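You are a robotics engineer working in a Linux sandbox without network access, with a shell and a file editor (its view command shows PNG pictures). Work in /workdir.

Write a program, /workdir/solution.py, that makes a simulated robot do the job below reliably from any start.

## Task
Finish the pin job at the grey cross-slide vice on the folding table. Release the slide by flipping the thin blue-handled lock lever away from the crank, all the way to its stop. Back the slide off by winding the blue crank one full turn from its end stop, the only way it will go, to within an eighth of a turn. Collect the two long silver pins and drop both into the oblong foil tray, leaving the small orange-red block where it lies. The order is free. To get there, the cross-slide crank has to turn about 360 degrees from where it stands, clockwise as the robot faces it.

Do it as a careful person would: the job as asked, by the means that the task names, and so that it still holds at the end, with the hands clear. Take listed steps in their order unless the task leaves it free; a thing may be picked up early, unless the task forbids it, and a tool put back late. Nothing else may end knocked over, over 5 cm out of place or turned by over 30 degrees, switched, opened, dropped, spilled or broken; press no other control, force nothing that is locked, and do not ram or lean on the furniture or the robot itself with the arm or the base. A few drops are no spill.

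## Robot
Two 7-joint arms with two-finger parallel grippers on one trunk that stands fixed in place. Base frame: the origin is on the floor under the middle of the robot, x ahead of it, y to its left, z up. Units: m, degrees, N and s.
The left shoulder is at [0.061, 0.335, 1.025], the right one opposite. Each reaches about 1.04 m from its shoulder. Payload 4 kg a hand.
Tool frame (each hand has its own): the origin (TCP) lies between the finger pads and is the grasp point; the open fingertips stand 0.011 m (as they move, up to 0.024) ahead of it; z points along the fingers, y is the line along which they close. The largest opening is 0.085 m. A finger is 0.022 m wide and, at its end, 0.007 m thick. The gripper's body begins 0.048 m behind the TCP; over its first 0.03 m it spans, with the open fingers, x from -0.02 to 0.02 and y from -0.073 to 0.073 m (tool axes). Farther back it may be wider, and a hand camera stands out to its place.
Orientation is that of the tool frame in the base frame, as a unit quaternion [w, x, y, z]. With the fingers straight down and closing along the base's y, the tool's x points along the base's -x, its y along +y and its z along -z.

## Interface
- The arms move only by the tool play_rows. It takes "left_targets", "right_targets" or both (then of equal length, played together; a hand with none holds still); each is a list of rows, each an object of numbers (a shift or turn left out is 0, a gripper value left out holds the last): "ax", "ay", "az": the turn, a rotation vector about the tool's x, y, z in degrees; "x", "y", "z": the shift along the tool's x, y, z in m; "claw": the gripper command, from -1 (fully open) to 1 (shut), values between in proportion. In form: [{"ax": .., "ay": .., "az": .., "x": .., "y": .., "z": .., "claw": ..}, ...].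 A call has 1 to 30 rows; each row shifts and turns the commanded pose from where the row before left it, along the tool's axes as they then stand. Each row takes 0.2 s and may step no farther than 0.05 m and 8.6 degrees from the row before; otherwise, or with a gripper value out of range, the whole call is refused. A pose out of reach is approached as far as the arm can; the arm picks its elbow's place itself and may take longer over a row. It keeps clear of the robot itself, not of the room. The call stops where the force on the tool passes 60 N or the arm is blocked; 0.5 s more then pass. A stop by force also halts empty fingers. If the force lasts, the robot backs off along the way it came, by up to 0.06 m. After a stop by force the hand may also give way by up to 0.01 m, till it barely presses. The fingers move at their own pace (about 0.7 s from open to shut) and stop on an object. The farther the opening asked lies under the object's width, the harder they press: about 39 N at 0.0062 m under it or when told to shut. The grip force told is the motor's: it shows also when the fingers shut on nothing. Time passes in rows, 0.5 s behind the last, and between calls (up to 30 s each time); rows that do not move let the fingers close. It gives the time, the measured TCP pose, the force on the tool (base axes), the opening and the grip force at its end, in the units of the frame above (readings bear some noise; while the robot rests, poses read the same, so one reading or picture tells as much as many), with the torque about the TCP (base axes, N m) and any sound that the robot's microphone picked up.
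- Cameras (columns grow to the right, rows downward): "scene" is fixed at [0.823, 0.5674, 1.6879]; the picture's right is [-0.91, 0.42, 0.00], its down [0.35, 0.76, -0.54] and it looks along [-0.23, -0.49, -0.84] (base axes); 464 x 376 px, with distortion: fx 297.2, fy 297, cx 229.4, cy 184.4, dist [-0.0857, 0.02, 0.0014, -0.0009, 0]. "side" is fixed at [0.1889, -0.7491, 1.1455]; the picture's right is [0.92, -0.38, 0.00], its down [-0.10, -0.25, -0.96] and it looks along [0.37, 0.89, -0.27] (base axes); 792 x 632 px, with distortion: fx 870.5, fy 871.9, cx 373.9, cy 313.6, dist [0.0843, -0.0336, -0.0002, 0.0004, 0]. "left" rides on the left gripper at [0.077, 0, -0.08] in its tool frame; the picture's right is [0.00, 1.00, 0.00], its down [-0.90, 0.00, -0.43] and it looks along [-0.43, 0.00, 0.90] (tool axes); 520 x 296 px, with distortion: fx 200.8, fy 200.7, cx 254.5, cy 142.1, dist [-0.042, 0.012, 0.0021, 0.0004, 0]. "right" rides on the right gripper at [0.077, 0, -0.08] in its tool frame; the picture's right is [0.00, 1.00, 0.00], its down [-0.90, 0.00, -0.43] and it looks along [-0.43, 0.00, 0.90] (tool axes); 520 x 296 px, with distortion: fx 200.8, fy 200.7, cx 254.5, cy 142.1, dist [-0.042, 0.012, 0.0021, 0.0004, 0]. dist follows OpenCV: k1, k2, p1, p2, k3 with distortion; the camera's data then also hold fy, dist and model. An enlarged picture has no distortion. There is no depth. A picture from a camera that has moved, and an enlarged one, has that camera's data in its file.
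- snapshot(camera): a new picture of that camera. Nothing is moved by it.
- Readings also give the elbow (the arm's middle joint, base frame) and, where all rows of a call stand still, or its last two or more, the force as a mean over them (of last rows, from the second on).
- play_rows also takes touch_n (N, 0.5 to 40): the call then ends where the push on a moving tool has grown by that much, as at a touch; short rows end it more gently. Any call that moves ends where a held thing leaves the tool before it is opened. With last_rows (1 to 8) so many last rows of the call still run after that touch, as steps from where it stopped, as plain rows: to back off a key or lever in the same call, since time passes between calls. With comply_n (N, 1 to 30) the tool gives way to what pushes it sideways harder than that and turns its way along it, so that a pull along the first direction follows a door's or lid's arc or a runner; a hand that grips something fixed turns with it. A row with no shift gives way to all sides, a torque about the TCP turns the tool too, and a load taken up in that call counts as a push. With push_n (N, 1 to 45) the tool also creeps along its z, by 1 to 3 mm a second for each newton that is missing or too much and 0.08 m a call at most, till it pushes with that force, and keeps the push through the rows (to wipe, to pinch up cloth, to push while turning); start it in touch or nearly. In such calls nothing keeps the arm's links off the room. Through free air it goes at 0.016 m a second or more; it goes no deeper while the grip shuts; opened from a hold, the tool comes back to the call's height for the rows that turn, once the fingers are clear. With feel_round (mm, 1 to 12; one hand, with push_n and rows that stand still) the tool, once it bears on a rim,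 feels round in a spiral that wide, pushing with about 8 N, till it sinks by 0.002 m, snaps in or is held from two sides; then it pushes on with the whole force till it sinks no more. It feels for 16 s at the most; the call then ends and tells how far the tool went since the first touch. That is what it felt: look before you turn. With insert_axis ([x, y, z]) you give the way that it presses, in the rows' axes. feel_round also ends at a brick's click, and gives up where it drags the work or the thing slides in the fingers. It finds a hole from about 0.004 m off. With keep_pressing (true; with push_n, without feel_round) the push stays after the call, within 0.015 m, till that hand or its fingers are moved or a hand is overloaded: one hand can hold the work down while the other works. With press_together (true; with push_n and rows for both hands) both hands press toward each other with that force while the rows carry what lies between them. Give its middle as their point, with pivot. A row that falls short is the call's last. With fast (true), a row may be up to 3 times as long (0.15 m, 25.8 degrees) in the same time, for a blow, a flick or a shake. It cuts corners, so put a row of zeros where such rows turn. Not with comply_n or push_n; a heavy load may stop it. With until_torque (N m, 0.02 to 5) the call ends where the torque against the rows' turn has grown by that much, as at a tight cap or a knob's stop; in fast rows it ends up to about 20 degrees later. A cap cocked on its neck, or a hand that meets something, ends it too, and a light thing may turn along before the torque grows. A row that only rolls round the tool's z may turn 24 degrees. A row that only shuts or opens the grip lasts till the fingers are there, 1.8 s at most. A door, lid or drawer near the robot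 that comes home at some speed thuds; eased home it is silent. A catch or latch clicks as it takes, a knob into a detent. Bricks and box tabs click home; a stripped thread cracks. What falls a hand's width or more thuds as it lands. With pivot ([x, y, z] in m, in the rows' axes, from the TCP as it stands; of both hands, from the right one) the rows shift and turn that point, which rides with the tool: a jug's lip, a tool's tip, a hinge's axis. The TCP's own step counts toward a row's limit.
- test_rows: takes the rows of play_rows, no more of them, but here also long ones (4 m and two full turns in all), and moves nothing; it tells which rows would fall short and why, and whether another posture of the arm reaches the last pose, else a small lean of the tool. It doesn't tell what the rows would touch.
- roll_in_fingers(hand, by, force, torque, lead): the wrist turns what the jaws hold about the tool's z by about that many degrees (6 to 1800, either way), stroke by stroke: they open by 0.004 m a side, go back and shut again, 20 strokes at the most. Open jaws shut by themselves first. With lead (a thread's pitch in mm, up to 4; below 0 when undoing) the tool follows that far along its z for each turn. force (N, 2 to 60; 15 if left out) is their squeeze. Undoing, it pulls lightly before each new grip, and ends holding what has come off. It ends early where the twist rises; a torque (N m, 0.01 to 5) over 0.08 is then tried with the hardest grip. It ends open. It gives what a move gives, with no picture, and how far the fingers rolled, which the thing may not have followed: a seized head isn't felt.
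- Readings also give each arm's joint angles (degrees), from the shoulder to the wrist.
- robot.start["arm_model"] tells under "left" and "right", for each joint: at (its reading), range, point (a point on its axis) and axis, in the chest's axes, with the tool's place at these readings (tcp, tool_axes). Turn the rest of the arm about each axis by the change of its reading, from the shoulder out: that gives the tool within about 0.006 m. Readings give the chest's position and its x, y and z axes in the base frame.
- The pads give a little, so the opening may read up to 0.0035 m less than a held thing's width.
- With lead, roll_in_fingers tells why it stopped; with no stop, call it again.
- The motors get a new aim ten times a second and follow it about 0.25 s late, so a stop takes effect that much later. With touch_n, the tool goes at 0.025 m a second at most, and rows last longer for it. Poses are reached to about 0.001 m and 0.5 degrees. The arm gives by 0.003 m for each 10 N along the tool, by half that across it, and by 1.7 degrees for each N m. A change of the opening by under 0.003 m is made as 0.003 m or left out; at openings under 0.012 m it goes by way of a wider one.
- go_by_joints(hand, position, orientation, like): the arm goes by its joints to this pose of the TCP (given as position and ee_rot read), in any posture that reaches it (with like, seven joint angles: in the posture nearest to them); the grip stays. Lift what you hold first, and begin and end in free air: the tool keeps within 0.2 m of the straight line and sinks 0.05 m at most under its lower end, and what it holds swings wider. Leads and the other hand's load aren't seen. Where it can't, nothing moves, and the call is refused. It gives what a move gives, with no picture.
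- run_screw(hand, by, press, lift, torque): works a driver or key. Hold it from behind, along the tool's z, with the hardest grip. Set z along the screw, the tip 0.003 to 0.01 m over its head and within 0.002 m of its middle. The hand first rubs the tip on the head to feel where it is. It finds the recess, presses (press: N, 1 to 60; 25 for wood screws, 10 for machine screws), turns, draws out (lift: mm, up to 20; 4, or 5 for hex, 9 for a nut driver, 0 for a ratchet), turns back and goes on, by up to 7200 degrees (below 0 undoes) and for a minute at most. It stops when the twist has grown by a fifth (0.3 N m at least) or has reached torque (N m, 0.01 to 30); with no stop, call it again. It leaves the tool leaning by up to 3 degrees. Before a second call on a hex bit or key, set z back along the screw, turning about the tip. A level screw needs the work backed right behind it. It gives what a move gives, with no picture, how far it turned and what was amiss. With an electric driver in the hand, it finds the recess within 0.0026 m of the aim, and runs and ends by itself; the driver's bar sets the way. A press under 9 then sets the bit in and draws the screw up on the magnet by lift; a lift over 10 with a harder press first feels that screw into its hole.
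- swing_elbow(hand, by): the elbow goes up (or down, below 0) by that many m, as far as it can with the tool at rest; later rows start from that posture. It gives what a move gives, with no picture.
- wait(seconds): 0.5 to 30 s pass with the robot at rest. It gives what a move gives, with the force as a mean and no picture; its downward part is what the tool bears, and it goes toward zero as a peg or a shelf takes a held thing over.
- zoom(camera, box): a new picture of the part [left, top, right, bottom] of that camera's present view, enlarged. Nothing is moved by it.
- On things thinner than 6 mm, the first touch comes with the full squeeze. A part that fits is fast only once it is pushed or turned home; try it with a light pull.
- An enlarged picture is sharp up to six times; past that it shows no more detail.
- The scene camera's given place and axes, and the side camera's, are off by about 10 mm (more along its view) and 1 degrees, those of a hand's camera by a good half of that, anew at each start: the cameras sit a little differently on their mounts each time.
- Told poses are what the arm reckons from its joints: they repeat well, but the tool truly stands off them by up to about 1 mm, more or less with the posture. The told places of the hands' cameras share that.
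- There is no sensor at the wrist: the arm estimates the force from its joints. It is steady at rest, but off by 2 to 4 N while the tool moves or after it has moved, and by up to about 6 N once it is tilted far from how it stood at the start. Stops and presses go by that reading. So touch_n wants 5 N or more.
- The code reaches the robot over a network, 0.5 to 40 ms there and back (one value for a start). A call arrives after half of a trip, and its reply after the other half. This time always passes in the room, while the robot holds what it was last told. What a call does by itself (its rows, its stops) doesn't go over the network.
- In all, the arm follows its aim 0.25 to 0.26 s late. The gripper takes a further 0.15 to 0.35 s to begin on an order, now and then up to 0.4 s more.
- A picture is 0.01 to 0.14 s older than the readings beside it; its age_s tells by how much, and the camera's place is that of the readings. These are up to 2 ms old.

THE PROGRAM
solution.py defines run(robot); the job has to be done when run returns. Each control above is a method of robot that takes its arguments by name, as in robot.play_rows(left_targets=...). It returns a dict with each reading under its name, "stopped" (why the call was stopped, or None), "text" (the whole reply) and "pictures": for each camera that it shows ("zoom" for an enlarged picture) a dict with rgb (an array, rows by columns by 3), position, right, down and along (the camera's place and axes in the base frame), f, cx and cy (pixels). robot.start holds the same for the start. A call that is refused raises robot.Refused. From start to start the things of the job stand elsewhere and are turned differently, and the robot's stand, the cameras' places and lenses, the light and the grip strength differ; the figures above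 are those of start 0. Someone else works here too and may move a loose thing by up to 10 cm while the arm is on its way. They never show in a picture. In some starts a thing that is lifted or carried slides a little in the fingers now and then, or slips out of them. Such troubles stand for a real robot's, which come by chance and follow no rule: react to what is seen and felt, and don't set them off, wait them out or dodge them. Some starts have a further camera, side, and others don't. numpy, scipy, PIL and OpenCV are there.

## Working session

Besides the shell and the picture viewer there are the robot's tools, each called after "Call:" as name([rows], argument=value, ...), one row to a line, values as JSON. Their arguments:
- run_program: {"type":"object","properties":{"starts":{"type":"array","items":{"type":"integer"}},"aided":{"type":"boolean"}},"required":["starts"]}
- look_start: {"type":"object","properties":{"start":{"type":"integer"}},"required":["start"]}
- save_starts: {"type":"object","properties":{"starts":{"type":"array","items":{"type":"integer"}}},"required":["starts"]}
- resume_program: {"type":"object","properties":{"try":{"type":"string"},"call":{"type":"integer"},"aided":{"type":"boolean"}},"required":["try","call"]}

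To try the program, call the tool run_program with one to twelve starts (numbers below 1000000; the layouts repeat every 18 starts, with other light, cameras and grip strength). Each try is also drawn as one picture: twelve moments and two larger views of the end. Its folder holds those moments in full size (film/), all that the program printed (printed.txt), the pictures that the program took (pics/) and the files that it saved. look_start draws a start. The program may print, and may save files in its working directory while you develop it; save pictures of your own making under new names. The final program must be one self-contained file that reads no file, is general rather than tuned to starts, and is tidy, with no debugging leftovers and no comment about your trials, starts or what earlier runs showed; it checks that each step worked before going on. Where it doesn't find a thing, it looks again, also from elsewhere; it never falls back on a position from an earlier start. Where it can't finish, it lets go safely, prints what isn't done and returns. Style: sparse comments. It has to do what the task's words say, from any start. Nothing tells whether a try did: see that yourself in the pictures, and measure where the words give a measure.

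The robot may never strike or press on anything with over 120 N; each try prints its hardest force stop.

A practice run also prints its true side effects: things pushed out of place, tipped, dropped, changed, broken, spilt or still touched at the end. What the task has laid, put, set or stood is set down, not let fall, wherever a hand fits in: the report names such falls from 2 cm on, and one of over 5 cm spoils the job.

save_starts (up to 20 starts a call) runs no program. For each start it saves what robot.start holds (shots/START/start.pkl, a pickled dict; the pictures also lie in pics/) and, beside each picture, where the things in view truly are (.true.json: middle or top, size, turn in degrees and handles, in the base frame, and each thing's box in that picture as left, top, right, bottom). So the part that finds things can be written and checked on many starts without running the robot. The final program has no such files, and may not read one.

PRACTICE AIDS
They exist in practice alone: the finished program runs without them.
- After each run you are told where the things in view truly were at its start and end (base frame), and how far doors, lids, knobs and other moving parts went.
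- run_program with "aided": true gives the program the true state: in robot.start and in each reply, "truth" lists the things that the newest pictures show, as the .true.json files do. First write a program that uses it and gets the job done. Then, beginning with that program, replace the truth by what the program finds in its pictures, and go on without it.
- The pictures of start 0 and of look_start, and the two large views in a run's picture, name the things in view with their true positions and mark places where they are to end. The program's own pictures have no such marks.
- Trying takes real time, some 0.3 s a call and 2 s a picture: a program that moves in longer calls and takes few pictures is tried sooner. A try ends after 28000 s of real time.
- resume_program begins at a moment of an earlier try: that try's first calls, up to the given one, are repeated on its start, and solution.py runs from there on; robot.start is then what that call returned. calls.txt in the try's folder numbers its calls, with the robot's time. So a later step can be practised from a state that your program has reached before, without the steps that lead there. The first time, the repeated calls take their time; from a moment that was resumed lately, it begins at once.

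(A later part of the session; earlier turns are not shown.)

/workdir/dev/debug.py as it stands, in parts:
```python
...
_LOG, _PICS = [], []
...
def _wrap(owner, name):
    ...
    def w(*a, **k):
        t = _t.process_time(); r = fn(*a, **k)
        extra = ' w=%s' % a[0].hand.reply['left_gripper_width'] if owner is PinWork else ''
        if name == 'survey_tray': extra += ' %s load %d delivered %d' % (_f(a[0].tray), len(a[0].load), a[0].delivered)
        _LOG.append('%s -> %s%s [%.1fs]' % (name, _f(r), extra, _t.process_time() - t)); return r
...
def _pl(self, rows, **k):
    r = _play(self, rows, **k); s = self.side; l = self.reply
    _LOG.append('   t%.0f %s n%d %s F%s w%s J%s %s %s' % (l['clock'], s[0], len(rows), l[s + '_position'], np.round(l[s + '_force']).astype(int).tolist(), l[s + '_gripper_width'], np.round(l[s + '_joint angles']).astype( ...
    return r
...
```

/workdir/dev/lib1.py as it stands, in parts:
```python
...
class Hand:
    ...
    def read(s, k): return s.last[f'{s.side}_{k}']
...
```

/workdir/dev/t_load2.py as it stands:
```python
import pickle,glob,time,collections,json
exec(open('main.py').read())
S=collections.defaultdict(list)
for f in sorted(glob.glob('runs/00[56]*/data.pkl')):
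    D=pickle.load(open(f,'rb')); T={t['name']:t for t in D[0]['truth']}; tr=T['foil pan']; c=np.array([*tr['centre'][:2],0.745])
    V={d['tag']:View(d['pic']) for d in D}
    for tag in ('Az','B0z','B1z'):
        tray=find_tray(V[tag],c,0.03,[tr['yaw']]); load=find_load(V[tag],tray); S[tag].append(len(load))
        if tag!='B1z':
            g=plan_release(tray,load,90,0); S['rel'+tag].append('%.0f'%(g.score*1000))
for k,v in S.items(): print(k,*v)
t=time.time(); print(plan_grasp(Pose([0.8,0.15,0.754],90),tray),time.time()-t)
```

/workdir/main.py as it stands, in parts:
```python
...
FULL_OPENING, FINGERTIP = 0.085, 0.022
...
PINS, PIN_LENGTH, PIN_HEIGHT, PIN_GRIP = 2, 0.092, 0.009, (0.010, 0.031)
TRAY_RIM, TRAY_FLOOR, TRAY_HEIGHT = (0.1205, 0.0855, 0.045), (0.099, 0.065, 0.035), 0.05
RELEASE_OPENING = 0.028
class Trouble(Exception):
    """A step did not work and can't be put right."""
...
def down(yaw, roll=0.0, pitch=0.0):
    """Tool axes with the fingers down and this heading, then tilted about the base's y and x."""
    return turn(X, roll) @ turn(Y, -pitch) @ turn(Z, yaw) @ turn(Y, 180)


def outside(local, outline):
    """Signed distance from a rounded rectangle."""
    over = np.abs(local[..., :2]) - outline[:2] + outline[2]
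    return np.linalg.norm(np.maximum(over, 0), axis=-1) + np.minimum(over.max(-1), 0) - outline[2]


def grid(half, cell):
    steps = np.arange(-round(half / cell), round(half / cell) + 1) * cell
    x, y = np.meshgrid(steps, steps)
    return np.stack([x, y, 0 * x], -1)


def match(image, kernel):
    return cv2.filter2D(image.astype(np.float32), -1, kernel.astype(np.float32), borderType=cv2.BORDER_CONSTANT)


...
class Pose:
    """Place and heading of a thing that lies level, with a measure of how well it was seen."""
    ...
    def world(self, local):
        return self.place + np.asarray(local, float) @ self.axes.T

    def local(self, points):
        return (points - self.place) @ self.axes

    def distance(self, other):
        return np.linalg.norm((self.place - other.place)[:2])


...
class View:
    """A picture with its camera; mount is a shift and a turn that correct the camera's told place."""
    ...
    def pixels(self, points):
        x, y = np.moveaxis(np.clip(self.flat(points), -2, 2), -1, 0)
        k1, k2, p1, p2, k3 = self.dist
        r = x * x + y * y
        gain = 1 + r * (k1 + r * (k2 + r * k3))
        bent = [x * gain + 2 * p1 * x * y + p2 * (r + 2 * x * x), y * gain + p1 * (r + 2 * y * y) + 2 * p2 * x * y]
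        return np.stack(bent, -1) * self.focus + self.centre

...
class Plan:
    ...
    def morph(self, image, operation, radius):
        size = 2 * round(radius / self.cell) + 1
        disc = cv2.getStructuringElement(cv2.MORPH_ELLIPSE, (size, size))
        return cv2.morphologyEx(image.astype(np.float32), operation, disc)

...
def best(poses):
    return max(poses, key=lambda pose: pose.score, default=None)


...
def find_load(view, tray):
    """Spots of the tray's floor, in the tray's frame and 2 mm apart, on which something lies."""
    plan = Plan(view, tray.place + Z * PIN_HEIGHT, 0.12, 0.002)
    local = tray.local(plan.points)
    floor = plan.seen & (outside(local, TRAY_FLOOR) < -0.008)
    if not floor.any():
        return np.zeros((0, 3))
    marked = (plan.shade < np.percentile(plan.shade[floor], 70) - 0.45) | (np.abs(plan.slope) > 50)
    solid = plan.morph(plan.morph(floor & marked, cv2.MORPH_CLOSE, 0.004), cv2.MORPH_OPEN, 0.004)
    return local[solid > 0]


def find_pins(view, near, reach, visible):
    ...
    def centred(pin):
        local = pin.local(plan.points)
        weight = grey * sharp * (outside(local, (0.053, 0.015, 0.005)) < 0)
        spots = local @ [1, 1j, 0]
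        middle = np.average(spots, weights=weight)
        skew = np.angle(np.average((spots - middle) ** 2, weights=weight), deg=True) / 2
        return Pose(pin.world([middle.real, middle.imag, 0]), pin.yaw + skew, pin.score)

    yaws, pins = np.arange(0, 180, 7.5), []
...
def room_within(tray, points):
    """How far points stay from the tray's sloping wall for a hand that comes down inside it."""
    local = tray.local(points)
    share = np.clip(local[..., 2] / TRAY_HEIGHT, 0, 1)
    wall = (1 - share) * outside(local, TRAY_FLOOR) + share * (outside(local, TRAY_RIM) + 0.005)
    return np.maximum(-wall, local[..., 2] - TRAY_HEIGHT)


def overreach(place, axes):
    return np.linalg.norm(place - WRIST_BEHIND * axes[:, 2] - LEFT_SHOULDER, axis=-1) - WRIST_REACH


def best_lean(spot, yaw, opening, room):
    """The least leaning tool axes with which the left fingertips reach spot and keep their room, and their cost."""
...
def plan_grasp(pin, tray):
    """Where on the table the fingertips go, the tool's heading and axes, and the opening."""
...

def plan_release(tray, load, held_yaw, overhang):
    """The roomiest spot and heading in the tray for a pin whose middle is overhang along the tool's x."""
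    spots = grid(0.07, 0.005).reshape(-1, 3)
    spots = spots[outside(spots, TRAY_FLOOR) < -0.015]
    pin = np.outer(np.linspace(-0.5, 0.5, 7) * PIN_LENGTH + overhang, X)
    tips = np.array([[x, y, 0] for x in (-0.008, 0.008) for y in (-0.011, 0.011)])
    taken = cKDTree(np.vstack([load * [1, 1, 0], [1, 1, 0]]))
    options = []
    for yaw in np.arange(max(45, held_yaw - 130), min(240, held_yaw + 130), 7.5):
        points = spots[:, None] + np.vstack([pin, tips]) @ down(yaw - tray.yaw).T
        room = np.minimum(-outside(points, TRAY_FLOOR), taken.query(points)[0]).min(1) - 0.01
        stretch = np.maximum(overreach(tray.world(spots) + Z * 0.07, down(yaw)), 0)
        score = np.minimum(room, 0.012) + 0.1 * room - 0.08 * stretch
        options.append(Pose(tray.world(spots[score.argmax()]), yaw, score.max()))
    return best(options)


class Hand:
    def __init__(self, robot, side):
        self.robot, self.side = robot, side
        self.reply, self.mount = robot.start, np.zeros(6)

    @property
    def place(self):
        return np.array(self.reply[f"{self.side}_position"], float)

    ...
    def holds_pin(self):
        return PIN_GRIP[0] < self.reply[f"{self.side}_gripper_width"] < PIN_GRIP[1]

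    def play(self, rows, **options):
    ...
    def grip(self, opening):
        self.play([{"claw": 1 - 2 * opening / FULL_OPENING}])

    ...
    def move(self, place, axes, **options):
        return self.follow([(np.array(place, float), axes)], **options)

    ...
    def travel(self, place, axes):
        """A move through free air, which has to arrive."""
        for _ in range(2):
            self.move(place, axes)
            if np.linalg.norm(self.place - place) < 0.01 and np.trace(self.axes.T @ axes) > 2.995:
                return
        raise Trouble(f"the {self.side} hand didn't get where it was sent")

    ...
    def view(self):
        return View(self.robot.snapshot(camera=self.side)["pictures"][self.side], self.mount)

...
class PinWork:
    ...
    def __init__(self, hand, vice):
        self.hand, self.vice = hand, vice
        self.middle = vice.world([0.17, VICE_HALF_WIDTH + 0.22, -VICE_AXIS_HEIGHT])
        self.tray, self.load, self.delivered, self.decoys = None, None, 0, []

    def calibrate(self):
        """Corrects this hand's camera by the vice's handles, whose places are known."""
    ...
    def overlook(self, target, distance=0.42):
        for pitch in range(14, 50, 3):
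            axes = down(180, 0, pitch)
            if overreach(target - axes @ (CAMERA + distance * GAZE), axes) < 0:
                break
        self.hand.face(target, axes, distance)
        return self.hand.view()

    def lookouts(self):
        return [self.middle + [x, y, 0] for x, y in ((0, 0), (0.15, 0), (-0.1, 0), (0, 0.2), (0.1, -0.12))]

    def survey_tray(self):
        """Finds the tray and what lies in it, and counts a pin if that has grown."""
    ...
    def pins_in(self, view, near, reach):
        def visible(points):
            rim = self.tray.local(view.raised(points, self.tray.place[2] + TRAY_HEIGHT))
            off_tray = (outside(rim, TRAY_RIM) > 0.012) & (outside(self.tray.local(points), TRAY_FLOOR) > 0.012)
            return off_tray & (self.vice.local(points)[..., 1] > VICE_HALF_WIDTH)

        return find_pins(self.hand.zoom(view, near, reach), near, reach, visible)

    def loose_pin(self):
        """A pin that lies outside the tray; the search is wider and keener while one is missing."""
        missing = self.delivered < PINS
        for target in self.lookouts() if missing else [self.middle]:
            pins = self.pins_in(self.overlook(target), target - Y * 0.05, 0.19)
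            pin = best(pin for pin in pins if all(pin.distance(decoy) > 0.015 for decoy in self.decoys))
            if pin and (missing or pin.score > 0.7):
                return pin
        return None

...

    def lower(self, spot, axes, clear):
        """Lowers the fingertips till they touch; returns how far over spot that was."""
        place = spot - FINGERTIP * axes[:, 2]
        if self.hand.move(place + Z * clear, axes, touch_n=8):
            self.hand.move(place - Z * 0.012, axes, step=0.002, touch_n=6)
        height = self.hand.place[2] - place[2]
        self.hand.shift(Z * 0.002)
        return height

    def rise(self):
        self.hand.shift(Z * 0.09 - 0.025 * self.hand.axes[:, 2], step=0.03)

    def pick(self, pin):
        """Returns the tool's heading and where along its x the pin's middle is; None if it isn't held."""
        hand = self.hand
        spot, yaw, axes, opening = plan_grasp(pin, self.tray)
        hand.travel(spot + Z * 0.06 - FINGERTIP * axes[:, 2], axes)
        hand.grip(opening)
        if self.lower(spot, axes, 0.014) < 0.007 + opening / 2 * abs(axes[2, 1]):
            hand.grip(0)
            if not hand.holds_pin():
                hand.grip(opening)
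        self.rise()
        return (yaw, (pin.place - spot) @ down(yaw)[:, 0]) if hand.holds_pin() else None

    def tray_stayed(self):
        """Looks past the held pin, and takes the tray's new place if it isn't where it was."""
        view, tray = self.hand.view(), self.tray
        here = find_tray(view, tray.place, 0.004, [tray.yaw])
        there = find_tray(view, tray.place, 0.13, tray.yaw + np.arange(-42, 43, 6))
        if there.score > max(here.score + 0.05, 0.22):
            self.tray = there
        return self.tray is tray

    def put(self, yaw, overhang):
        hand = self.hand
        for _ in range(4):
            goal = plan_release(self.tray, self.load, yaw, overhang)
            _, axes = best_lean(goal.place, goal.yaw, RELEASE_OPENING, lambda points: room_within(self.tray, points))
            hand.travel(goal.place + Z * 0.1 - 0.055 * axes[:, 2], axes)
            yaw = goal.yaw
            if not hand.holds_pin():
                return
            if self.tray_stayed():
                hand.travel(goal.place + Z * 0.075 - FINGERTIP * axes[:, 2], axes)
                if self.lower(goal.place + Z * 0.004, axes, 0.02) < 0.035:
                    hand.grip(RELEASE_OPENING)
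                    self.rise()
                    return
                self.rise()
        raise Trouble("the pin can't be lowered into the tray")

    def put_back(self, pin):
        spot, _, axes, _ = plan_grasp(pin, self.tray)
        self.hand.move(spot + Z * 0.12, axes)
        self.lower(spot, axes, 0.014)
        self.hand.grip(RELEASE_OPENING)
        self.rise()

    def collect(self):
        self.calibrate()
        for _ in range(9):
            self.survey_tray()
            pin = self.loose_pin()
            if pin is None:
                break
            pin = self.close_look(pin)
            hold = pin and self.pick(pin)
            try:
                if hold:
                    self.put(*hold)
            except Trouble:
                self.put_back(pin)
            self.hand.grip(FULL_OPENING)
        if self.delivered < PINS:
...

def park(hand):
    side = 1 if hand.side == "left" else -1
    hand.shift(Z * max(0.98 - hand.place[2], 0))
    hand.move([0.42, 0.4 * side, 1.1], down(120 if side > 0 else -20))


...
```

```bash
cd /workdir && cut -c1-190 runs/007_start13/log.txt | head -230
```

```text
   t1 l n1 [0.3584, 0.1134, 1.1642] F[0, 0, 0] w0.0853 J[29, 8, -8, 76, 1, 96, 143]  
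   t5 l n16 [0.42, 0.4003, 1.1008] F[2, 0, 0] w0.0853 J[4, 7, 17, 89, -2, 84, 74]  
spot_vice -> P(0.540,-0.229,0.812|1|-0.22) [0.0s]
   t8 r n12 [0.4888, -0.2993, 0.9491] F[2, 1, 0] w0.0853 J[-44, 34, -53, 97, 8, 60, 84]  
   pic 0 mount [0, 0, 0, 0, 0, 0]
   t11 r n12 [0.5145, -0.2167, 0.9689] F[0, -2, -2] w0.0853 J[-23, 41, -66, 87, 39, 77, 134]  
   pic 1 mount [0, 0, 0, 0, 0, 0]
   t12 r n4 [0.5143, -0.1437, 0.9519] F[0, -2, 1] w0.0853 J[10, 49, -53, 73, 50, 98, 129]  
   pic 2 mount [0, 0, 0, 0, 0, 0]
locate -> P(0.540,-0.232,0.820|0|-0.43) [0.2s]
   t14 r n4 [0.5166, -0.1646, 0.8753] F[-1, 0, -2] w0.0853 J[-15, 52, -65, 92, 49, 70, 140]  
   t15 r n1 [0.5168, -0.1651, 0.875] F[0, 0, -2] w0.0425 J[-15, 52, -65, 92, 49, 69, 140]  
   t19 r n4 [0.5172, -0.1664, 0.8057] F[-1, -1, 2] w0.0425 J[-13, 57, -60, 96, 55, 62, 136]  
straddle -> True [0.0s]
   t24 r n12 [0.5098, -0.0524, 0.805] F[0, 0, 0] w0.0425 J[5, 56, -50, 86, 47, 61, 93]  
   t27 r n29 [0.5159, -0.041, 0.8055] F[-1, -2, 0] w0.0428 J[8, 56, -48, 83, 45, 62, 87] stopped in row 13 (right hand): the force on the tool changed by as much as was asked; the commanded 
   t28 r n1 [0.5117, -0.0472, 0.8055] F[0, 1, 0] w0.0425 J[6, 55, -48, 85, 45, 60, 86]  
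   t28 r n2 [0.5118, -0.047, 0.8764] F[-1, 1, -1] w0.0425 J[5, 50, -52, 82, 40, 68, 90]  
   t30 r n1 [0.5119, -0.0469, 0.8756] F[-1, 1, 0] w0.0847 J[5, 50, -52, 82, 40, 68, 90]  
   t32 r n5 [0.5354, -0.1562, 0.9586] F[0, 1, -1] w0.0847 J[-30, 51, -76, 87, 36, 66, 135]  
   pic 3 mount [3, 2, 2, 3, 3, -1]
   t34 r n5 [0.5358, -0.0457, 0.9596] F[0, -1, 0] w0.0847 J[21, 55, -51, 53, 49, 103, 121]  
   pic 4 mount [3, 2, 2, 3, 3, -1]
measure -> -22.5 [0.1s]
   t36 r n7 [0.4559, -0.2715, 0.8897] F[1, 2, -2] w0.0847 J[-34, 42, -68, 108, 44, 62, 129]  
   t38 r n1 [0.457, -0.2718, 0.8897] F[1, 2, -2] w0.0422 J[-34, 42, -68, 107, 44, 62, 129]  
   t41 r n4 [0.4562, -0.2724, 0.8203] F[0, 1, 0] w0.0422 J[-30, 48, -60, 112, 53, 54, 123]  
straddle -> True [0.0s]
   t43 r n6 [0.456, -0.2722, 0.8207] F[0, -1, 0] w0.0422 J[12, 56, -38, 98, 59, 87, 101]  
   t49 r n30 [0.456, -0.1929, 0.8028] F[2, 1, -3] w0.0422 J[-54, 80, -76, 113, 49, 40, 145]  
   t51 r n7 [0.4562, -0.1858, 0.825] F[0, 1, -5] w0.0425 J[-53, 78, -79, 113, 47, 40, 143]  
   t52 r n1 [0.4563, -0.1919, 0.8211] F[1, 3, -1] w0.0422 J[-54, 78, -78, 114, 48, 40, 143]  
   t54 r n6 [0.4568, -0.1918, 0.821] F[-1, -1, -1] w0.0422 J[-18, 49, -60, 108, 52, 56, 113]  
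   t55 r n2 [0.4564, -0.1925, 0.8915] F[0, 0, -2] w0.0422 J[-22, 43, -66, 104, 44, 64, 119]  
   t56 r n1 [0.4565, -0.1924, 0.8912] F[0, 0, -2] w0.0847 J[-22, 44, -66, 104, 44, 64, 119]  
   t58 r n4 [0.4878, -0.2862, 0.9749] F[-1, 0, -1] w0.0847 J[-52, 50, -84, 95, 33, 71, 146]  
   pic 5 mount [3, 2, 2, 3, 3, -1]
   t60 r n6 [0.4876, -0.177, 0.9755] F[-2, 1, -2] w0.0847 J[0, 43, -59, 82, 47, 94, 118]  
   pic 6 mount [3, 2, 2, 3, 3, -1]
measure -> 185 [0.2s]
   t62 r n3 [0.4561, -0.1907, 0.8942] F[-1, 2, 2] w0.0847 J[-22, 44, -68, 103, 45, 65, 118]  
   t64 r n1 [0.4562, -0.1907, 0.8942] F[-1, 1, 2] w0.0428 J[-22, 44, -68, 103, 45, 65, 118]  
   t67 r n4 [0.4566, -0.1919, 0.8233] F[0, 0, 0] w0.0428 J[-18, 50, -61, 108, 53, 57, 113]  
straddle -> True [0.0s]
   t69 r n6 [0.4566, -0.1921, 0.8244] F[-1, 0, -1] w0.0428 J[20, 60, -40, 87, 56, 94, 100]  
   t75 r n30 [0.4568, -0.2704, 0.8381] F[1, 2, 0] w0.0428 J[-63, 77, -80, 108, 38, 51, 157]  
   t77 r n7 [0.4571, -0.277, 0.816] F[0, 2, 1] w0.0428 J[-63, 79, -78, 108, 40, 50, 158]  
   t78 r n1 [0.4561, -0.2726, 0.8203] F[0, 1, -1] w0.0428 J[-64, 78, -78, 109, 40, 49, 158]  
   t80 r n6 [0.4563, -0.2724, 0.8211] F[3, 0, 1] w0.0428 J[-30, 47, -60, 112, 52, 53, 124]  
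   t82 r n2 [0.457, -0.2729, 0.8907] F[0, 0, 0] w0.0428 J[-34, 42, -67, 107, 43, 62, 130]  
   t83 r n1 [0.4569, -0.2728, 0.8906] F[0, 0, 0] w0.0853 J[-34, 42, -67, 107, 43, 62, 130]  
   t85 r n3 [0.4874, -0.2881, 0.9751] F[-1, 1, -2] w0.0853 J[-52, 48, -82, 95, 31, 69, 149]  
   pic 7 mount [3, 2, 2, 3, 3, -1]
   t87 r n5 [0.4868, -0.1754, 0.9754] F[0, -2, 1] w0.0853 J[1, 42, -57, 82, 45, 93, 120]  
   pic 8 mount [3, 2, 2, 3, 3, -1]
measure -> 355 [0.2s]
   t88 r n1 [0.4868, -0.1752, 0.9798] F[0, -1, 1] w0.0853 J[1, 42, -57, 81, 45, 93, 120]  
   t90 r n7 [0.4206, -0.399, 1.1015] F[0, -2, 0] w0.0853 J[-64, 21, -76, 87, 21, 88, 149]  
   t94 l n13 [0.4138, -0.0913, 1.0026] F[1, 1, 1] w0.0853 J[53, 19, 5, 97, -5, 40, -48]  
   pic 9 mount [0, 0, 0, 0, 0, 0]
calibrate -> None w=0.0853 [0.1s]
   t96 l n9 [0.6372, 0.178, 1.0685] F[-1, -1, -2] w0.0853 J[22, 30, 10, 64, -2, 72, -13]  
   pic 10 mount [-5, 1, -16, 0, -3, 9]
find_tray -> P(0.791,0.256,0.745|5|0.55) [0.7s]
   t98 l n3 [0.7169, 0.2571, 1.0695] F[0, 0, 1] w0.0853 J[11, 40, 10, 45, -6, 81, -4]  
   pic 11 mount [-5, 1, -16, 0, -3, 9]
   pic 12 mount [-5, 1, -16, 0, -3, 9]
find_tray -> P(0.793,0.256,0.745|5|0.68) [0.4s]
survey_tray -> None w=0.0853 P(0.793,0.256,0.745|5|0.68) load 1005 delivered 0 [1.2s]
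   t99 l n3 [0.6366, 0.1788, 1.068] F[1, 1, 0] w0.0853 J[23, 30, 11, 64, -2, 72, -14]  
   pic 13 mount [-5, 1, -16, 0, -3, 9]
   pic 14 mount [-5, 1, -16, 0, -3, 9]
find_pins -> (P(0.593,0.097,0.754|89|0.96) P(0.750,0.094,0.754|89|0.68)) [1.5s]
loose_pin -> P(0.593,0.097,0.754|89|0.96) w=0.0853 [1.5s]
plan_grasp -> ([0.593, 0.097, 0.745] 88.59 z[0.0, 0.0, -1.0] 0.045) [0.7s]
   t104 l n12 [0.5925, 0.0969, 0.8951] F[0, 1, 0] w0.0853 J[17, 45, -13, 68, 10, 68, 62]  
   pic 15 mount [-5, 1, -16, 0, -3, 9]
   pic 16 mount [-5, 1, -16, 0, -3, 9]
find_pins -> (P(0.589,0.091,0.754|92|0.95) P(0.746,0.088,0.754|88|0.73)) [0.8s]
close_look -> P(0.589,0.091,0.754|92|0.95) w=0.0853 [1.5s]
plan_grasp -> ([0.589, 0.091, 0.745] 91.62 z[-0.0, 0.0, -1.0] 0.045) [0.6s]
   t107 l n2 [0.59, 0.091, 0.8277] F[-1, 0, -1] w0.0853 J[19, 49, -10, 73, 8, 59, 58]  
   t108 l n1 [0.5899, 0.0909, 0.8283] F[0, 0, -1] w0.0452 J[19, 49, -10, 73, 8, 58, 58]  
   t110 l n2 [0.5895, 0.0912, 0.7806] F[0, 0, 0] w0.0452 J[19, 53, -9, 75, 9, 53, 58]  
   t113 l n13 [0.5893, 0.0913, 0.7666] F[0, 1, 1] w0.0452 J[19, 54, -9, 76, 10, 51, 58] stopped in row 11 (left hand): the force on the tool changed by as much as was asked; the commanded po
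   t114 l n1 [0.5892, 0.0914, 0.7688] F[0, 1, 0] w0.0452 J[19, 54, -9, 76, 10, 51, 58]  
lower -> -0.0007768 w=0.0452 [0.0s]
   t115 l n1 [0.5892, 0.091, 0.7692] F[-1, 1, 2] w0.016 J[20, 54, -9, 76, 10, 51, 57]  
   t116 l n4 [0.5889, 0.0912, 0.8833] F[0, -1, -2] w0.016 J[19, 45, -11, 70, 9, 65, 58]  
pick -> (91.62 -1.102e-18) w=0.016 [0.7s]
plan_release -> P(0.756,0.268,0.745|202|0.01) [0.2s]
   t120 l n14 [0.7573, 0.2676, 0.8999] F[0, 0, -3] w0.0156 J[7, 66, 12, 21, -11, 93, -25]  
   pic 17 mount [-5, 1, -16, 0, -3, 9]
find_tray -> P(0.794,0.256,0.745|5|0.37) [0.2s]
find_tray -> P(0.794,0.256,0.745|5|0.37) [0.3s]
tray_stayed -> True w=0.0156 [0.4s]
   t121 l n2 [0.7561, 0.268, 0.8423] F[1, 0, -1] w0.0156 J[8, 67, 12, 30, -11, 84, -25]  
   t124 l n2 [0.7558, 0.269, 0.7909] F[0, 0, -2] w0.0156 J[8, 69, 11, 34, -11, 77, -24]  
   t127 l n16 [0.7563, 0.2677, 0.7733] F[0, 1, 1] w0.0156 J[8, 70, 11, 35, -11, 75, -24] stopped in row 12 (left hand): the force on the tool changed by as much as was asked; the commanded p
   t127 l n1 [0.7565, 0.2685, 0.7743] F[0, 1, -1] w0.0156 J[8, 70, 11, 35, -11, 75, -24]  
lower -> 0.001923 w=0.0156 [0.0s]
   t129 l n1 [0.7567, 0.2675, 0.7755] F[0, 0, 0] w0.0275 J[8, 70, 11, 35, -11, 75, -24]  
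   t130 l n4 [0.7562, 0.2692, 0.8901] F[0, 1, 1] w0.0275 J[7, 66, 11, 23, -10, 91, -25]  
put -> None w=0.0275 [0.7s]
   t132 l n1 [0.7561, 0.2683, 0.8896] F[0, 1, 1] w0.0853 J[7, 66, 11, 23, -10, 91, -25]  
   t133 l n5 [0.7181, 0.2569, 1.0682] F[0, 0, -1] w0.0853 J[10, 40, 8, 46, -4, 80, -4]  
   pic 18 mount [-5, 1, -16, 0, -3, 9]
find_tray -> P(0.793,0.256,0.745|5|0.65) [0.6s]
   pic 19 mount [-5, 1, -16, 0, -3, 9]
find_tray -> P(0.793,0.256,0.745|5|0.69) [0.4s]
survey_tray -> None w=0.0853 P(0.793,0.256,0.745|5|0.69) load 1673 delivered 1 [1.1s]
   t136 l n3 [0.6372, 0.1788, 1.0698] F[0, 1, 0] w0.0853 J[21, 30, 8, 64, -1, 73, -14]  
   pic 20 mount [-5, 1, -16, 0, -3, 9]
   pic 21 mount [-5, 1, -16, 0, -3, 9]
find_pins -> (P(0.750,0.098,0.754|91|0.74)) [1.3s]
loose_pin -> P(0.750,0.098,0.754|91|0.74) w=0.0853 [1.4s]
plan_grasp -> ([0.75, 0.098, 0.745] 91.41 z[0.1, 0.0, -0.99] 0.045) [0.5s]
   t140 l n12 [0.7334, 0.0974, 0.8944] F[-1, 1, 1] w0.0853 J[18, 62, -9, 32, 11, 81, 66]  
   pic 22 mount [-5, 1, -16, 0, -3, 9]
   pic 23 mount [-5, 1, -16, 0, -3, 9]
find_pins -> (P(0.749,0.086,0.754|91|0.72)) [0.6s]
close_look -> P(0.749,0.086,0.754|91|0.72) w=0.0853 [1.2s]
plan_grasp -> ([0.749, 0.086, 0.745] 91.27 z[0.1, 0.0, -0.99] 0.045) [0.4s]
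   t142 l n2 [0.7461, 0.0853, 0.8268] F[0, -1, 0] w0.0853 J[18, 68, -9, 32, 11, 75, 65]  
   t144 l n1 [0.7466, 0.0861, 0.827] F[0, 0, 0] w0.0452 J[18, 68, -9, 32, 11, 75, 65]  
   t146 l n2 [0.7462, 0.0851, 0.7814] F[1, 0, -1] w0.0452 J[18, 70, -9, 35, 11, 70, 65]  
   t149 l n14 [0.7462, 0.086, 0.7693] F[1, 0, 0] w0.0452 J[18, 71, -9, 36, 11, 68, 65] stopped in row 11 (left hand): the force on the tool changed by as much as was asked; the commanded pos
   t150 l n1 [0.7461, 0.0858, 0.7713] F[1, 0, 0] w0.0452 J[18, 71, -9, 36, 11, 68, 65]  
lower -> 0.002044 w=0.0452 [0.0s]
   t151 l n1 [0.746, 0.0856, 0.7715] F[2, 0, 0] w0.0156 J[18, 71, -9, 36, 11, 68, 65]  
   t152 l n4 [0.7429, 0.0856, 0.8861] F[0, 1, -1] w0.0156 J[18, 65, -9, 27, 11, 83, 66]  
pick -> (91.27 -1.102e-18) w=0.0156 [0.4s]
plan_release -> P(0.751,0.213,0.745|165|-0.00) [0.2s]
   t155 l n10 [0.7479, 0.2229, 0.9001] F[1, 0, -2] w0.0156 J[3, 59, -5, 39, -6, 78, 10]  
   pic 24 mount [-5, 1, -16, 0, -3, 9]
find_tray -> P(0.791,0.255,0.745|5|0.39) [0.2s]
find_tray -> P(0.791,0.255,0.745|5|0.39) [0.3s]
tray_stayed -> True w=0.0156 [0.4s]
   t156 l n2 [0.75, 0.2161, 0.8421] F[0, 1, -1] w0.0156 J[3, 62, -5, 43, -6, 71, 11]  
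   t159 l n2 [0.7491, 0.2173, 0.7893] F[0, 2, -2] w0.0156 J[3, 65, -5, 46, -6, 65, 12]  
   t161 l n16 [0.7502, 0.2166, 0.7807] F[1, 1, 1] w0.0156 J[3, 66, -5, 46, -6, 64, 12] stopped in row 8 (left hand): the force on the tool changed by as much as was asked; the commanded pose
   t162 l n1 [0.7501, 0.2173, 0.7824] F[1, 1, -1] w0.0156 J[3, 65, -5, 46, -6, 64, 12]  
lower -> 0.009713 w=0.0156 [0.0s]
   t163 l n1 [0.7502, 0.2174, 0.7827] F[1, 1, 0] w0.0275 J[3, 65, -5, 46, -6, 64, 12]  
   t164 l n4 [0.7484, 0.221, 0.8974] F[-1, -1, 0] w0.0275 J[3, 59, -5, 38, -6, 78, 10]  
put -> None w=0.0275 [0.7s]
   t166 l n1 [0.7485, 0.2209, 0.8973] F[-1, -1, 0] w0.0853 J[3, 59, -5, 38, -6, 78, 10]  
   t168 l n5 [0.7189, 0.2567, 1.0686] F[1, 0, -1] w0.0853 J[8, 41, 2, 44, 0, 81, -6]  
   pic 25 mount [-5, 1, -16, 0, -3, 9]
find_tray -> P(0.793,0.256,0.745|5|0.67) [0.4s]
   pic 26 mount [-5, 1, -16, 0, -3, 9]
find_tray -> P(0.793,0.256,0.745|5|0.67) [0.3s]
survey_tray -> None w=0.0853 P(0.793,0.256,0.745|5|0.67) load 1678 delivered 1 [0.8s]
   t169 l n3 [0.637, 0.1783, 1.0693] F[0, -1, -1] w0.0853 J[18, 30, 3, 64, 3, 73, -17]  
   pic 27 mount [-5, 1, -16, 0, -3, 9]
   pic 28 mount [-5, 1, -16, 0, -3, 9]
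find_pins -> () [0.8s]
   t172 l n3 [0.7535, 0.1786, 1.0584] F[1, 1, 1] w0.0853 J[15, 44, 3, 42, 2, 75, -14]  
   pic 29 mount [-5, 1, -16, 0, -3, 9]
   pic 30 mount [-5, 1, -16, 0, -3, 9]
find_pins -> () [0.8s]
   t174 l n6 [0.5357, 0.179, 1.0698] F[1, 0, 0] w0.0853 J[22, 16, 2, 84, 4, 66, -21]  
   pic 31 mount [-5, 1, -16, 0, -3, 9]
   pic 32 mount [-5, 1, -16, 0, -3, 9]
find_pins -> () [0.8s]
   t177 l n6 [0.6371, 0.3782, 1.0681] F[0, 0, 0] w0.0853 J[-3, 27, 5, 68, -4, 71, 8]  
   pic 33 mount [-5, 1, -16, 0, -3, 9]
   pic 34 mount [-5, 1, -16, 0, -3, 9]
find_pins -> () [0.8s]
   t180 l n9 [0.7045, 0.059, 1.0576] F[1, 1, -1] w0.0853 J[29, 44, 7, 42, 4, 76, -26]  
   pic 35 mount [-5, 1, -16, 0, -3, 9]
   pic 36 mount [-5, 1, -16, 0, -3, 9]
find_pins -> () [0.8s]
loose_pin -> None w=0.0853 [4.0s]
   t181 l n1 [0.7043, 0.0586, 1.0573] F[1, 0, -1] w0.0853 J[29, 44, 7, 43, 4, 76, -26]  
   t184 l n12 [0.4207, 0.4006, 1.1008] F[0, 0, 0] w0.0853 J[-12, 7, -1, 88, 0, 84, 72]  
```

View /workdir/runs/007_start13/film.png

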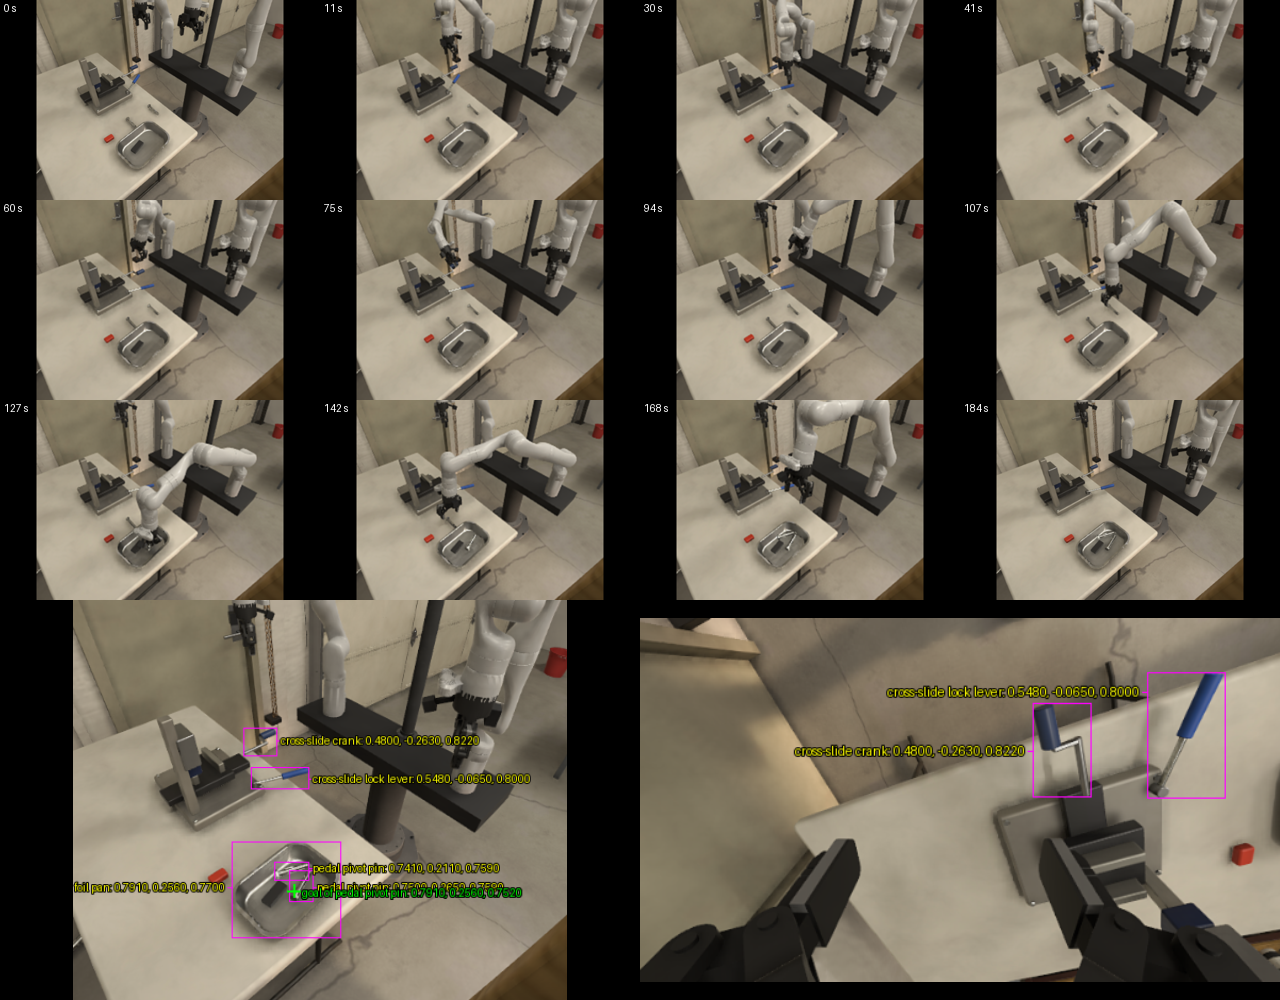

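```bash
cd /workdir && grep -v '^   ' runs/007_start4/log.txt | grep -E 'survey|release|lower|pins|pic' | cut -c1-150; cat > dev/vload.py <<'E'
import pickle,sys,re
exec(open('main.py').read())
cols=[]
for run_ in sys.argv[1:]:
    P=pickle.load(open(run_+'/pics.pkl','rb')); col=[]; n=None
    for l in open(run_+'/log.txt'):
        m=re.match(r'   pic (\d+)',l)
        if m: n=int(m[1])
        m=re.match(r'survey_tray.*P\((.*?),(.*?),(.*?)\|(.*?)\|',l)
        if m:
            t=[float(x) for x in m.groups()]; tray=Pose(t[:3],t[3]); v=View(*P[n]); load=find_load(v,tray)
            if isinstance(load,tuple): load=load[0]
            g=grid(0.13,0.001)[45:-45]; u=v.pixels(tray.world(g)+Z*PIN_HEIGHT).astype(np.float32)
            im=cv2.remap(v.rgb[...,::-1].copy(),u[...,0],u[...,1],cv2.INTER_LINEAR)
            im[np.abs(outside(g,TRAY_FLOOR))<0.0005]=(0,255,0)
            for p in load: im[int(round(p[1]*1000))+85,int(round(p[0]*1000))+130]=(0,0,255)
            cv2.putText(im,'%s %d'%(run_.split('start')[1],len(load)),(2,12),0,.45,(0,255,255),1); col.append(im)
    col=(col[:2]+col[-1:]+[col[0]*0]*3)[:3]; cols.append(np.vstack(col))
while len(cols)%6 and len(cols)>6: cols.append(cols[0]*0)
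cv2.imwrite('m1.png',np.vstack([np.hstack(cols[i:i+6]) for i in range(0,len(cols),6)]))
E
python dev/vload.py runs/007_start13 runs/007_start4
```

```text
survey_tray -> None w=0.0853 P(0.845,0.288,0.746|-33|0.70) load 735 delivered 0 [1.2s]
find_pins -> (P(0.800,0.091,0.755|89|0.94) P(0.646,0.095,0.755|91|0.93)) [1.1s]
find_pins -> (P(0.642,0.092,0.755|89|0.95) P(0.797,0.087,0.755|89|0.92)) [0.9s]
lower -> 0.004965 w=0.0452 [0.0s]
pick -> (89.46 -1.102e-18) w=0.0155 [0.5s]
plan_release -> P(0.837,0.258,0.746|158|0.01) [0.1s]
lower -> 0.01776 w=0.0155 [0.0s]
survey_tray -> None w=0.0853 P(0.845,0.288,0.746|-33|0.71) load 1330 delivered 1 [1.1s]
find_pins -> (P(0.645,0.093,0.755|87|0.93)) [1.2s]
find_pins -> (P(0.640,0.090,0.755|91|0.96)) [0.6s]
lower -> -0.001733 w=0.0452 [0.0s]
pick -> (91.4 -1.102e-18) w=0.0155 [0.4s]
plan_release -> P(0.895,0.274,0.746|98|-0.00) [0.2s]
lower -> 0.005896 w=0.0155 [0.0s]
survey_tray -> None w=0.0853 P(0.845,0.288,0.746|-33|0.71) load 1845 delivered 2 [0.8s]
find_pins -> () [0.8s]
```

View /workdir/m1.png

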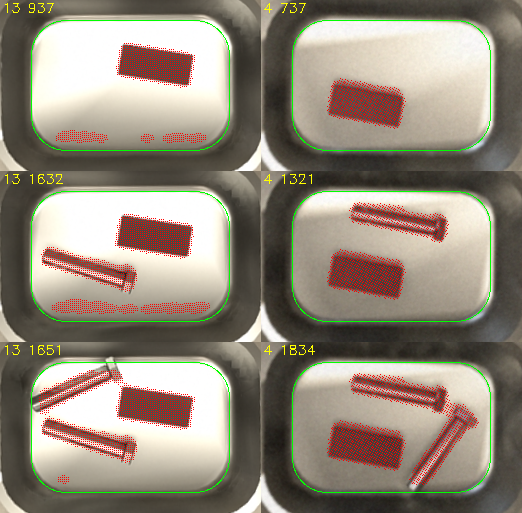

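```bash
cd /workdir && python - <<'E'
s=open('main.py').read()
def rep(a,b):
    global s
    assert s.count(a)==1,(s.count(a),a)
    s=s.replace(a,b)
def between(a,b,new):
    global s
    i=s.index(a); j=s.index(b,i); s=s[:i]+new+s[j:]
rep('''    if not floor.any():
        return np.zeros((0, 3))
    marked = (plan.shade < np.percentile(plan.shade[floor], 70) - 0.45) | (np.abs(plan.slope) > 50)
''','''    marked = (plan.morph(plan.shade, cv2.MORPH_DILATE, 0.02) - plan.shade > 0.5) | (np.abs(plan.slope) > 50)
''')
rep('''        return Pose(pin.world([middle.real, middle.imag, 0]), pin.yaw + skew, pin.score)
''','''        ends = np.percentile(spots.real[weight > weight.max() / 2], [2, 98])
        return Pose(pin.world([ends.mean(), middle.imag, 0]), pin.yaw + skew, pin.score)
''')
between('def plan_release','class Hand:','''def plan_release(tray, load, held_yaw, overhang, leave_room):
    """A free spot and heading in the tray for a pin whose middle is overhang along the tool's x."""
    spots = grid(0.075, 0.0075).reshape(-1, 3)
    spots = spots[outside(spots, TRAY_FLOOR) < -0.015]
    yaws = np.arange(max(45, held_yaw - 130), min(240, held_yaw + 130), 10)
    pin = np.outer(np.linspace(-0.5, 0.5, 7) * PIN_LENGTH + overhang, X)
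    tips = [[x, y, 0] for x in (-0.008, 0.008) for y in (-0.011, 0.011)]
    points = np.vstack([spots[:, None] + np.vstack([pin, tips]) @ down(yaw - tray.yaw).T for yaw in yaws])
    taken = cKDTree(np.vstack([load * [1, 1, 0], X]))
    room = np.minimum(-outside(points, TRAY_FLOOR), taken.query(points)[0]).min(1) - 0.01
    stretch = np.maximum(overreach(tray.world(spots) + Z * 0.07, down(0)), 0)
    tilt = np.outer(0.04 + 0.06 * np.abs(np.cos(np.radians(yaws))), stretch).ravel()
    score = np.minimum(room, 0.01) + 0.1 * room - tilt
    good = np.argsort(-score)[:600]

    def with_next(n):
        apart = cKDTree(points[n]).query(points[good])[0].min(1) - 0.022
        return score[n] + np.minimum(apart, score[good]).max()

    yaw, spot = divmod(max(good, key=with_next) if leave_room else good[0], len(spots))
    return Pose(tray.world(spots[spot]), yaws[yaw])


''')
rep('''        return PIN_GRIP[0] < self.reply[f"{self.side}_gripper_width"] < PIN_GRIP[1]
''','''        width, force = (self.reply[f"{self.side}_gripper_{name}"] for name in ("width", "force"))
        return force > 5 and PIN_GRIP[0] < width < PIN_GRIP[1]
''')
rep("self.tray, self.load, self.delivered, self.decoys = None, None, 0, []","self.tray, self.load, self.delivered, self.misses = None, None, 0, []")
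between('    def loose_pin','    def lower','''    def misses_at(self, pin):
        return sum(pin.distance(miss) < 0.02 for miss in self.misses)

    def loose_pin(self):
        """A pin that lies outside the tray; the search is wider and keener while one is missing."""
        missing = self.delivered < PINS
        for target in self.lookouts() if missing else [self.middle]:
            pins = self.pins_in(self.overlook(target), target - Y * 0.05, 0.19)
            pin = best(Pose(pin.place, pin.yaw, pin.score - 0.15 * self.misses_at(pin)) for pin in pins)
            if pin and pin.score > (0.45 if missing else 0.7):
                return pin
        return None

    def close_look(self, pin):
        """The pin as seen from just above it, followed if it has moved."""
        for _ in range(3):
            spot, _, axes, _ = plan_grasp(pin, self.tray)
            self.hand.travel(spot - (0.15 + 0.04 * self.misses_at(pin)) * axes[:, 2], axes)
            pins = [seen for seen in self.pins_in(self.hand.view(), spot, 0.12) if seen.score > 0.55]
            if not pins:
                break
            expected, pin = pin, min(pins, key=pin.distance)
            if pin.distance(expected) < 0.02:
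                return pin
        raise Trouble("no pin lies there")

''')
between('    def pick','    def tray_stayed','''    def pick(self, pin):
        """Returns the tool's heading and where along its x the pin's middle is."""
        hand = self.hand
        spot, yaw, axes, opening = plan_grasp(pin, self.tray)
        hand.travel(spot + Z * 0.06 - FINGERTIP * axes[:, 2], axes)
        hand.grip(opening)
        if self.lower(spot, axes, 0.014) < 0.007 + opening / 2 * abs(axes[2, 1]):
            hand.grip(0)
        if not hand.holds_pin():
            hand.grip(opening)
            self.rise()
            raise Trouble("the fingers missed the pin")
        self.rise()
        return yaw, (pin.place - spot) @ down(yaw)[:, 0]

''')
between('    def put(','def park','''    def put(self, yaw, overhang):
        """Sets the pin down in the tray, unless it slips out on the way."""
        hand = self.hand
        for _ in range(4):
            if not hand.holds_pin():
                return
            goal = plan_release(self.tray, self.load, yaw, overhang, self.delivered < PINS - 1)
            _, axes = best_lean(goal.place, goal.yaw, RELEASE_OPENING, lambda points: room_within(self.tray, points))
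            hand.travel(goal.place + Z * 0.1 - 0.055 * axes[:, 2], axes)
            yaw = goal.yaw
            if hand.holds_pin() and self.tray_stayed():
                hand.travel(goal.place + Z * 0.075 - FINGERTIP * axes[:, 2], axes)
                if self.lower(goal.place + Z * 0.004, axes, 0.02) < 0.035:
                    hand.grip(RELEASE_OPENING)
                self.rise()
        if hand.holds_pin():
            raise Trouble("the pin can't be lowered into the tray")

    def put_back(self, pin):
        spot, _, axes, _ = plan_grasp(pin, self.tray)
        self.hand.move(spot + Z * 0.12, axes)
        self.lower(spot, axes, 0.014)
        self.hand.grip(RELEASE_OPENING)
        self.rise()

    def collect(self):
        self.calibrate()
        self.survey_tray()
        for _ in range(10):
            pin = self.loose_pin()
            if pin is None:
                break
            try:
                pin = self.close_look(pin)
                self.put(*self.pick(pin))
            except Trouble:
                self.misses.append(pin)
                if self.hand.holds_pin():
                    self.put_back(pin)
            self.hand.grip(FULL_OPENING)
            self.survey_tray()
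        if self.delivered < PINS:
            raise Trouble(f"{self.delivered} of {PINS} pins are seen in the tray")


''')
open('main.py','w').write(s)
d=open('dev/debug.py').read()
d=d.replace("t = _t.process_time(); r = fn(*a, **k)","t = _t.process_time()\n        try: r = fn(*a, **k)\n        except Exception as e: _LOG.append('%s RAISED %r' % (name, e)); raise")
d=d.replace("J%s %s %s'","J%s %s %s'").replace("(l['stopped'] or '')[:110]","(l['stopped'] or '').replace('the force on the tool changed by as much as was asked', 'TOUCH|').split('|')[0][:160]")
open('dev/debug.py','w').write(d)
t=open('dev/t_load2.py').read()
t=t.replace("g=plan_release(tray,load,90,0); S['rel'+tag].append('%.0f'%(g.score*1000))","t=time.time(); g=plan_release(tray,load,90,0,tag=='Az'); S['rel'+tag].append('%s%d/%.1f'%((tray.local(g.place)[:2]*1000).round().astype(int),(g.yaw-tray.yaw)%180,time.time()-t))").replace("print(plan_grasp(Pose([0.8,0.15,0.754],90),tray),time.time()-t)","")
open('dev/t_load2.py','w').write(t)
E
cat main.py dev/debug.py > solution.py; python dev/t_load2.py; python dev/vload.py runs/007_start13 runs/007_start4
```

```text
Az 751 730 677 812 691 716 716 731 722 699 797 813 838
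relAz [53  0]102/0.7 [52  0]110/1.0 [60  0]95/1.2 [52  0]90/1.0 [52  0]110/1.1 [53  0]114/0.7 [45  0]96/1.0 [52  0]118/0.7 [53  0]106/0.7 [52  0]110/1.1 [-23 -30]9/1.1 [52  0]108/0.7 [52  0]103/0.7
B0z 1418 1153 1276 1459 1252 1180 1298 1316 1199 1151 1459 1476 1512
relB0z [53  0]112/0.0 [45  0]60/0.0 [52  0]115/0.0 [52  0]90/0.0 [52  0]69/0.0 [45  0]64/0.0 [45  0]96/0.0 [53  0]117/0.0 [45  0]66/0.0 [45 -7]49/0.0 [52  0]99/0.0 [53  0]109/0.0 [52  0]103/0.0
B1z 2075 1679 1743 1998 1843 1851 1904 1922 1881 1649 2043 2273 1949
```

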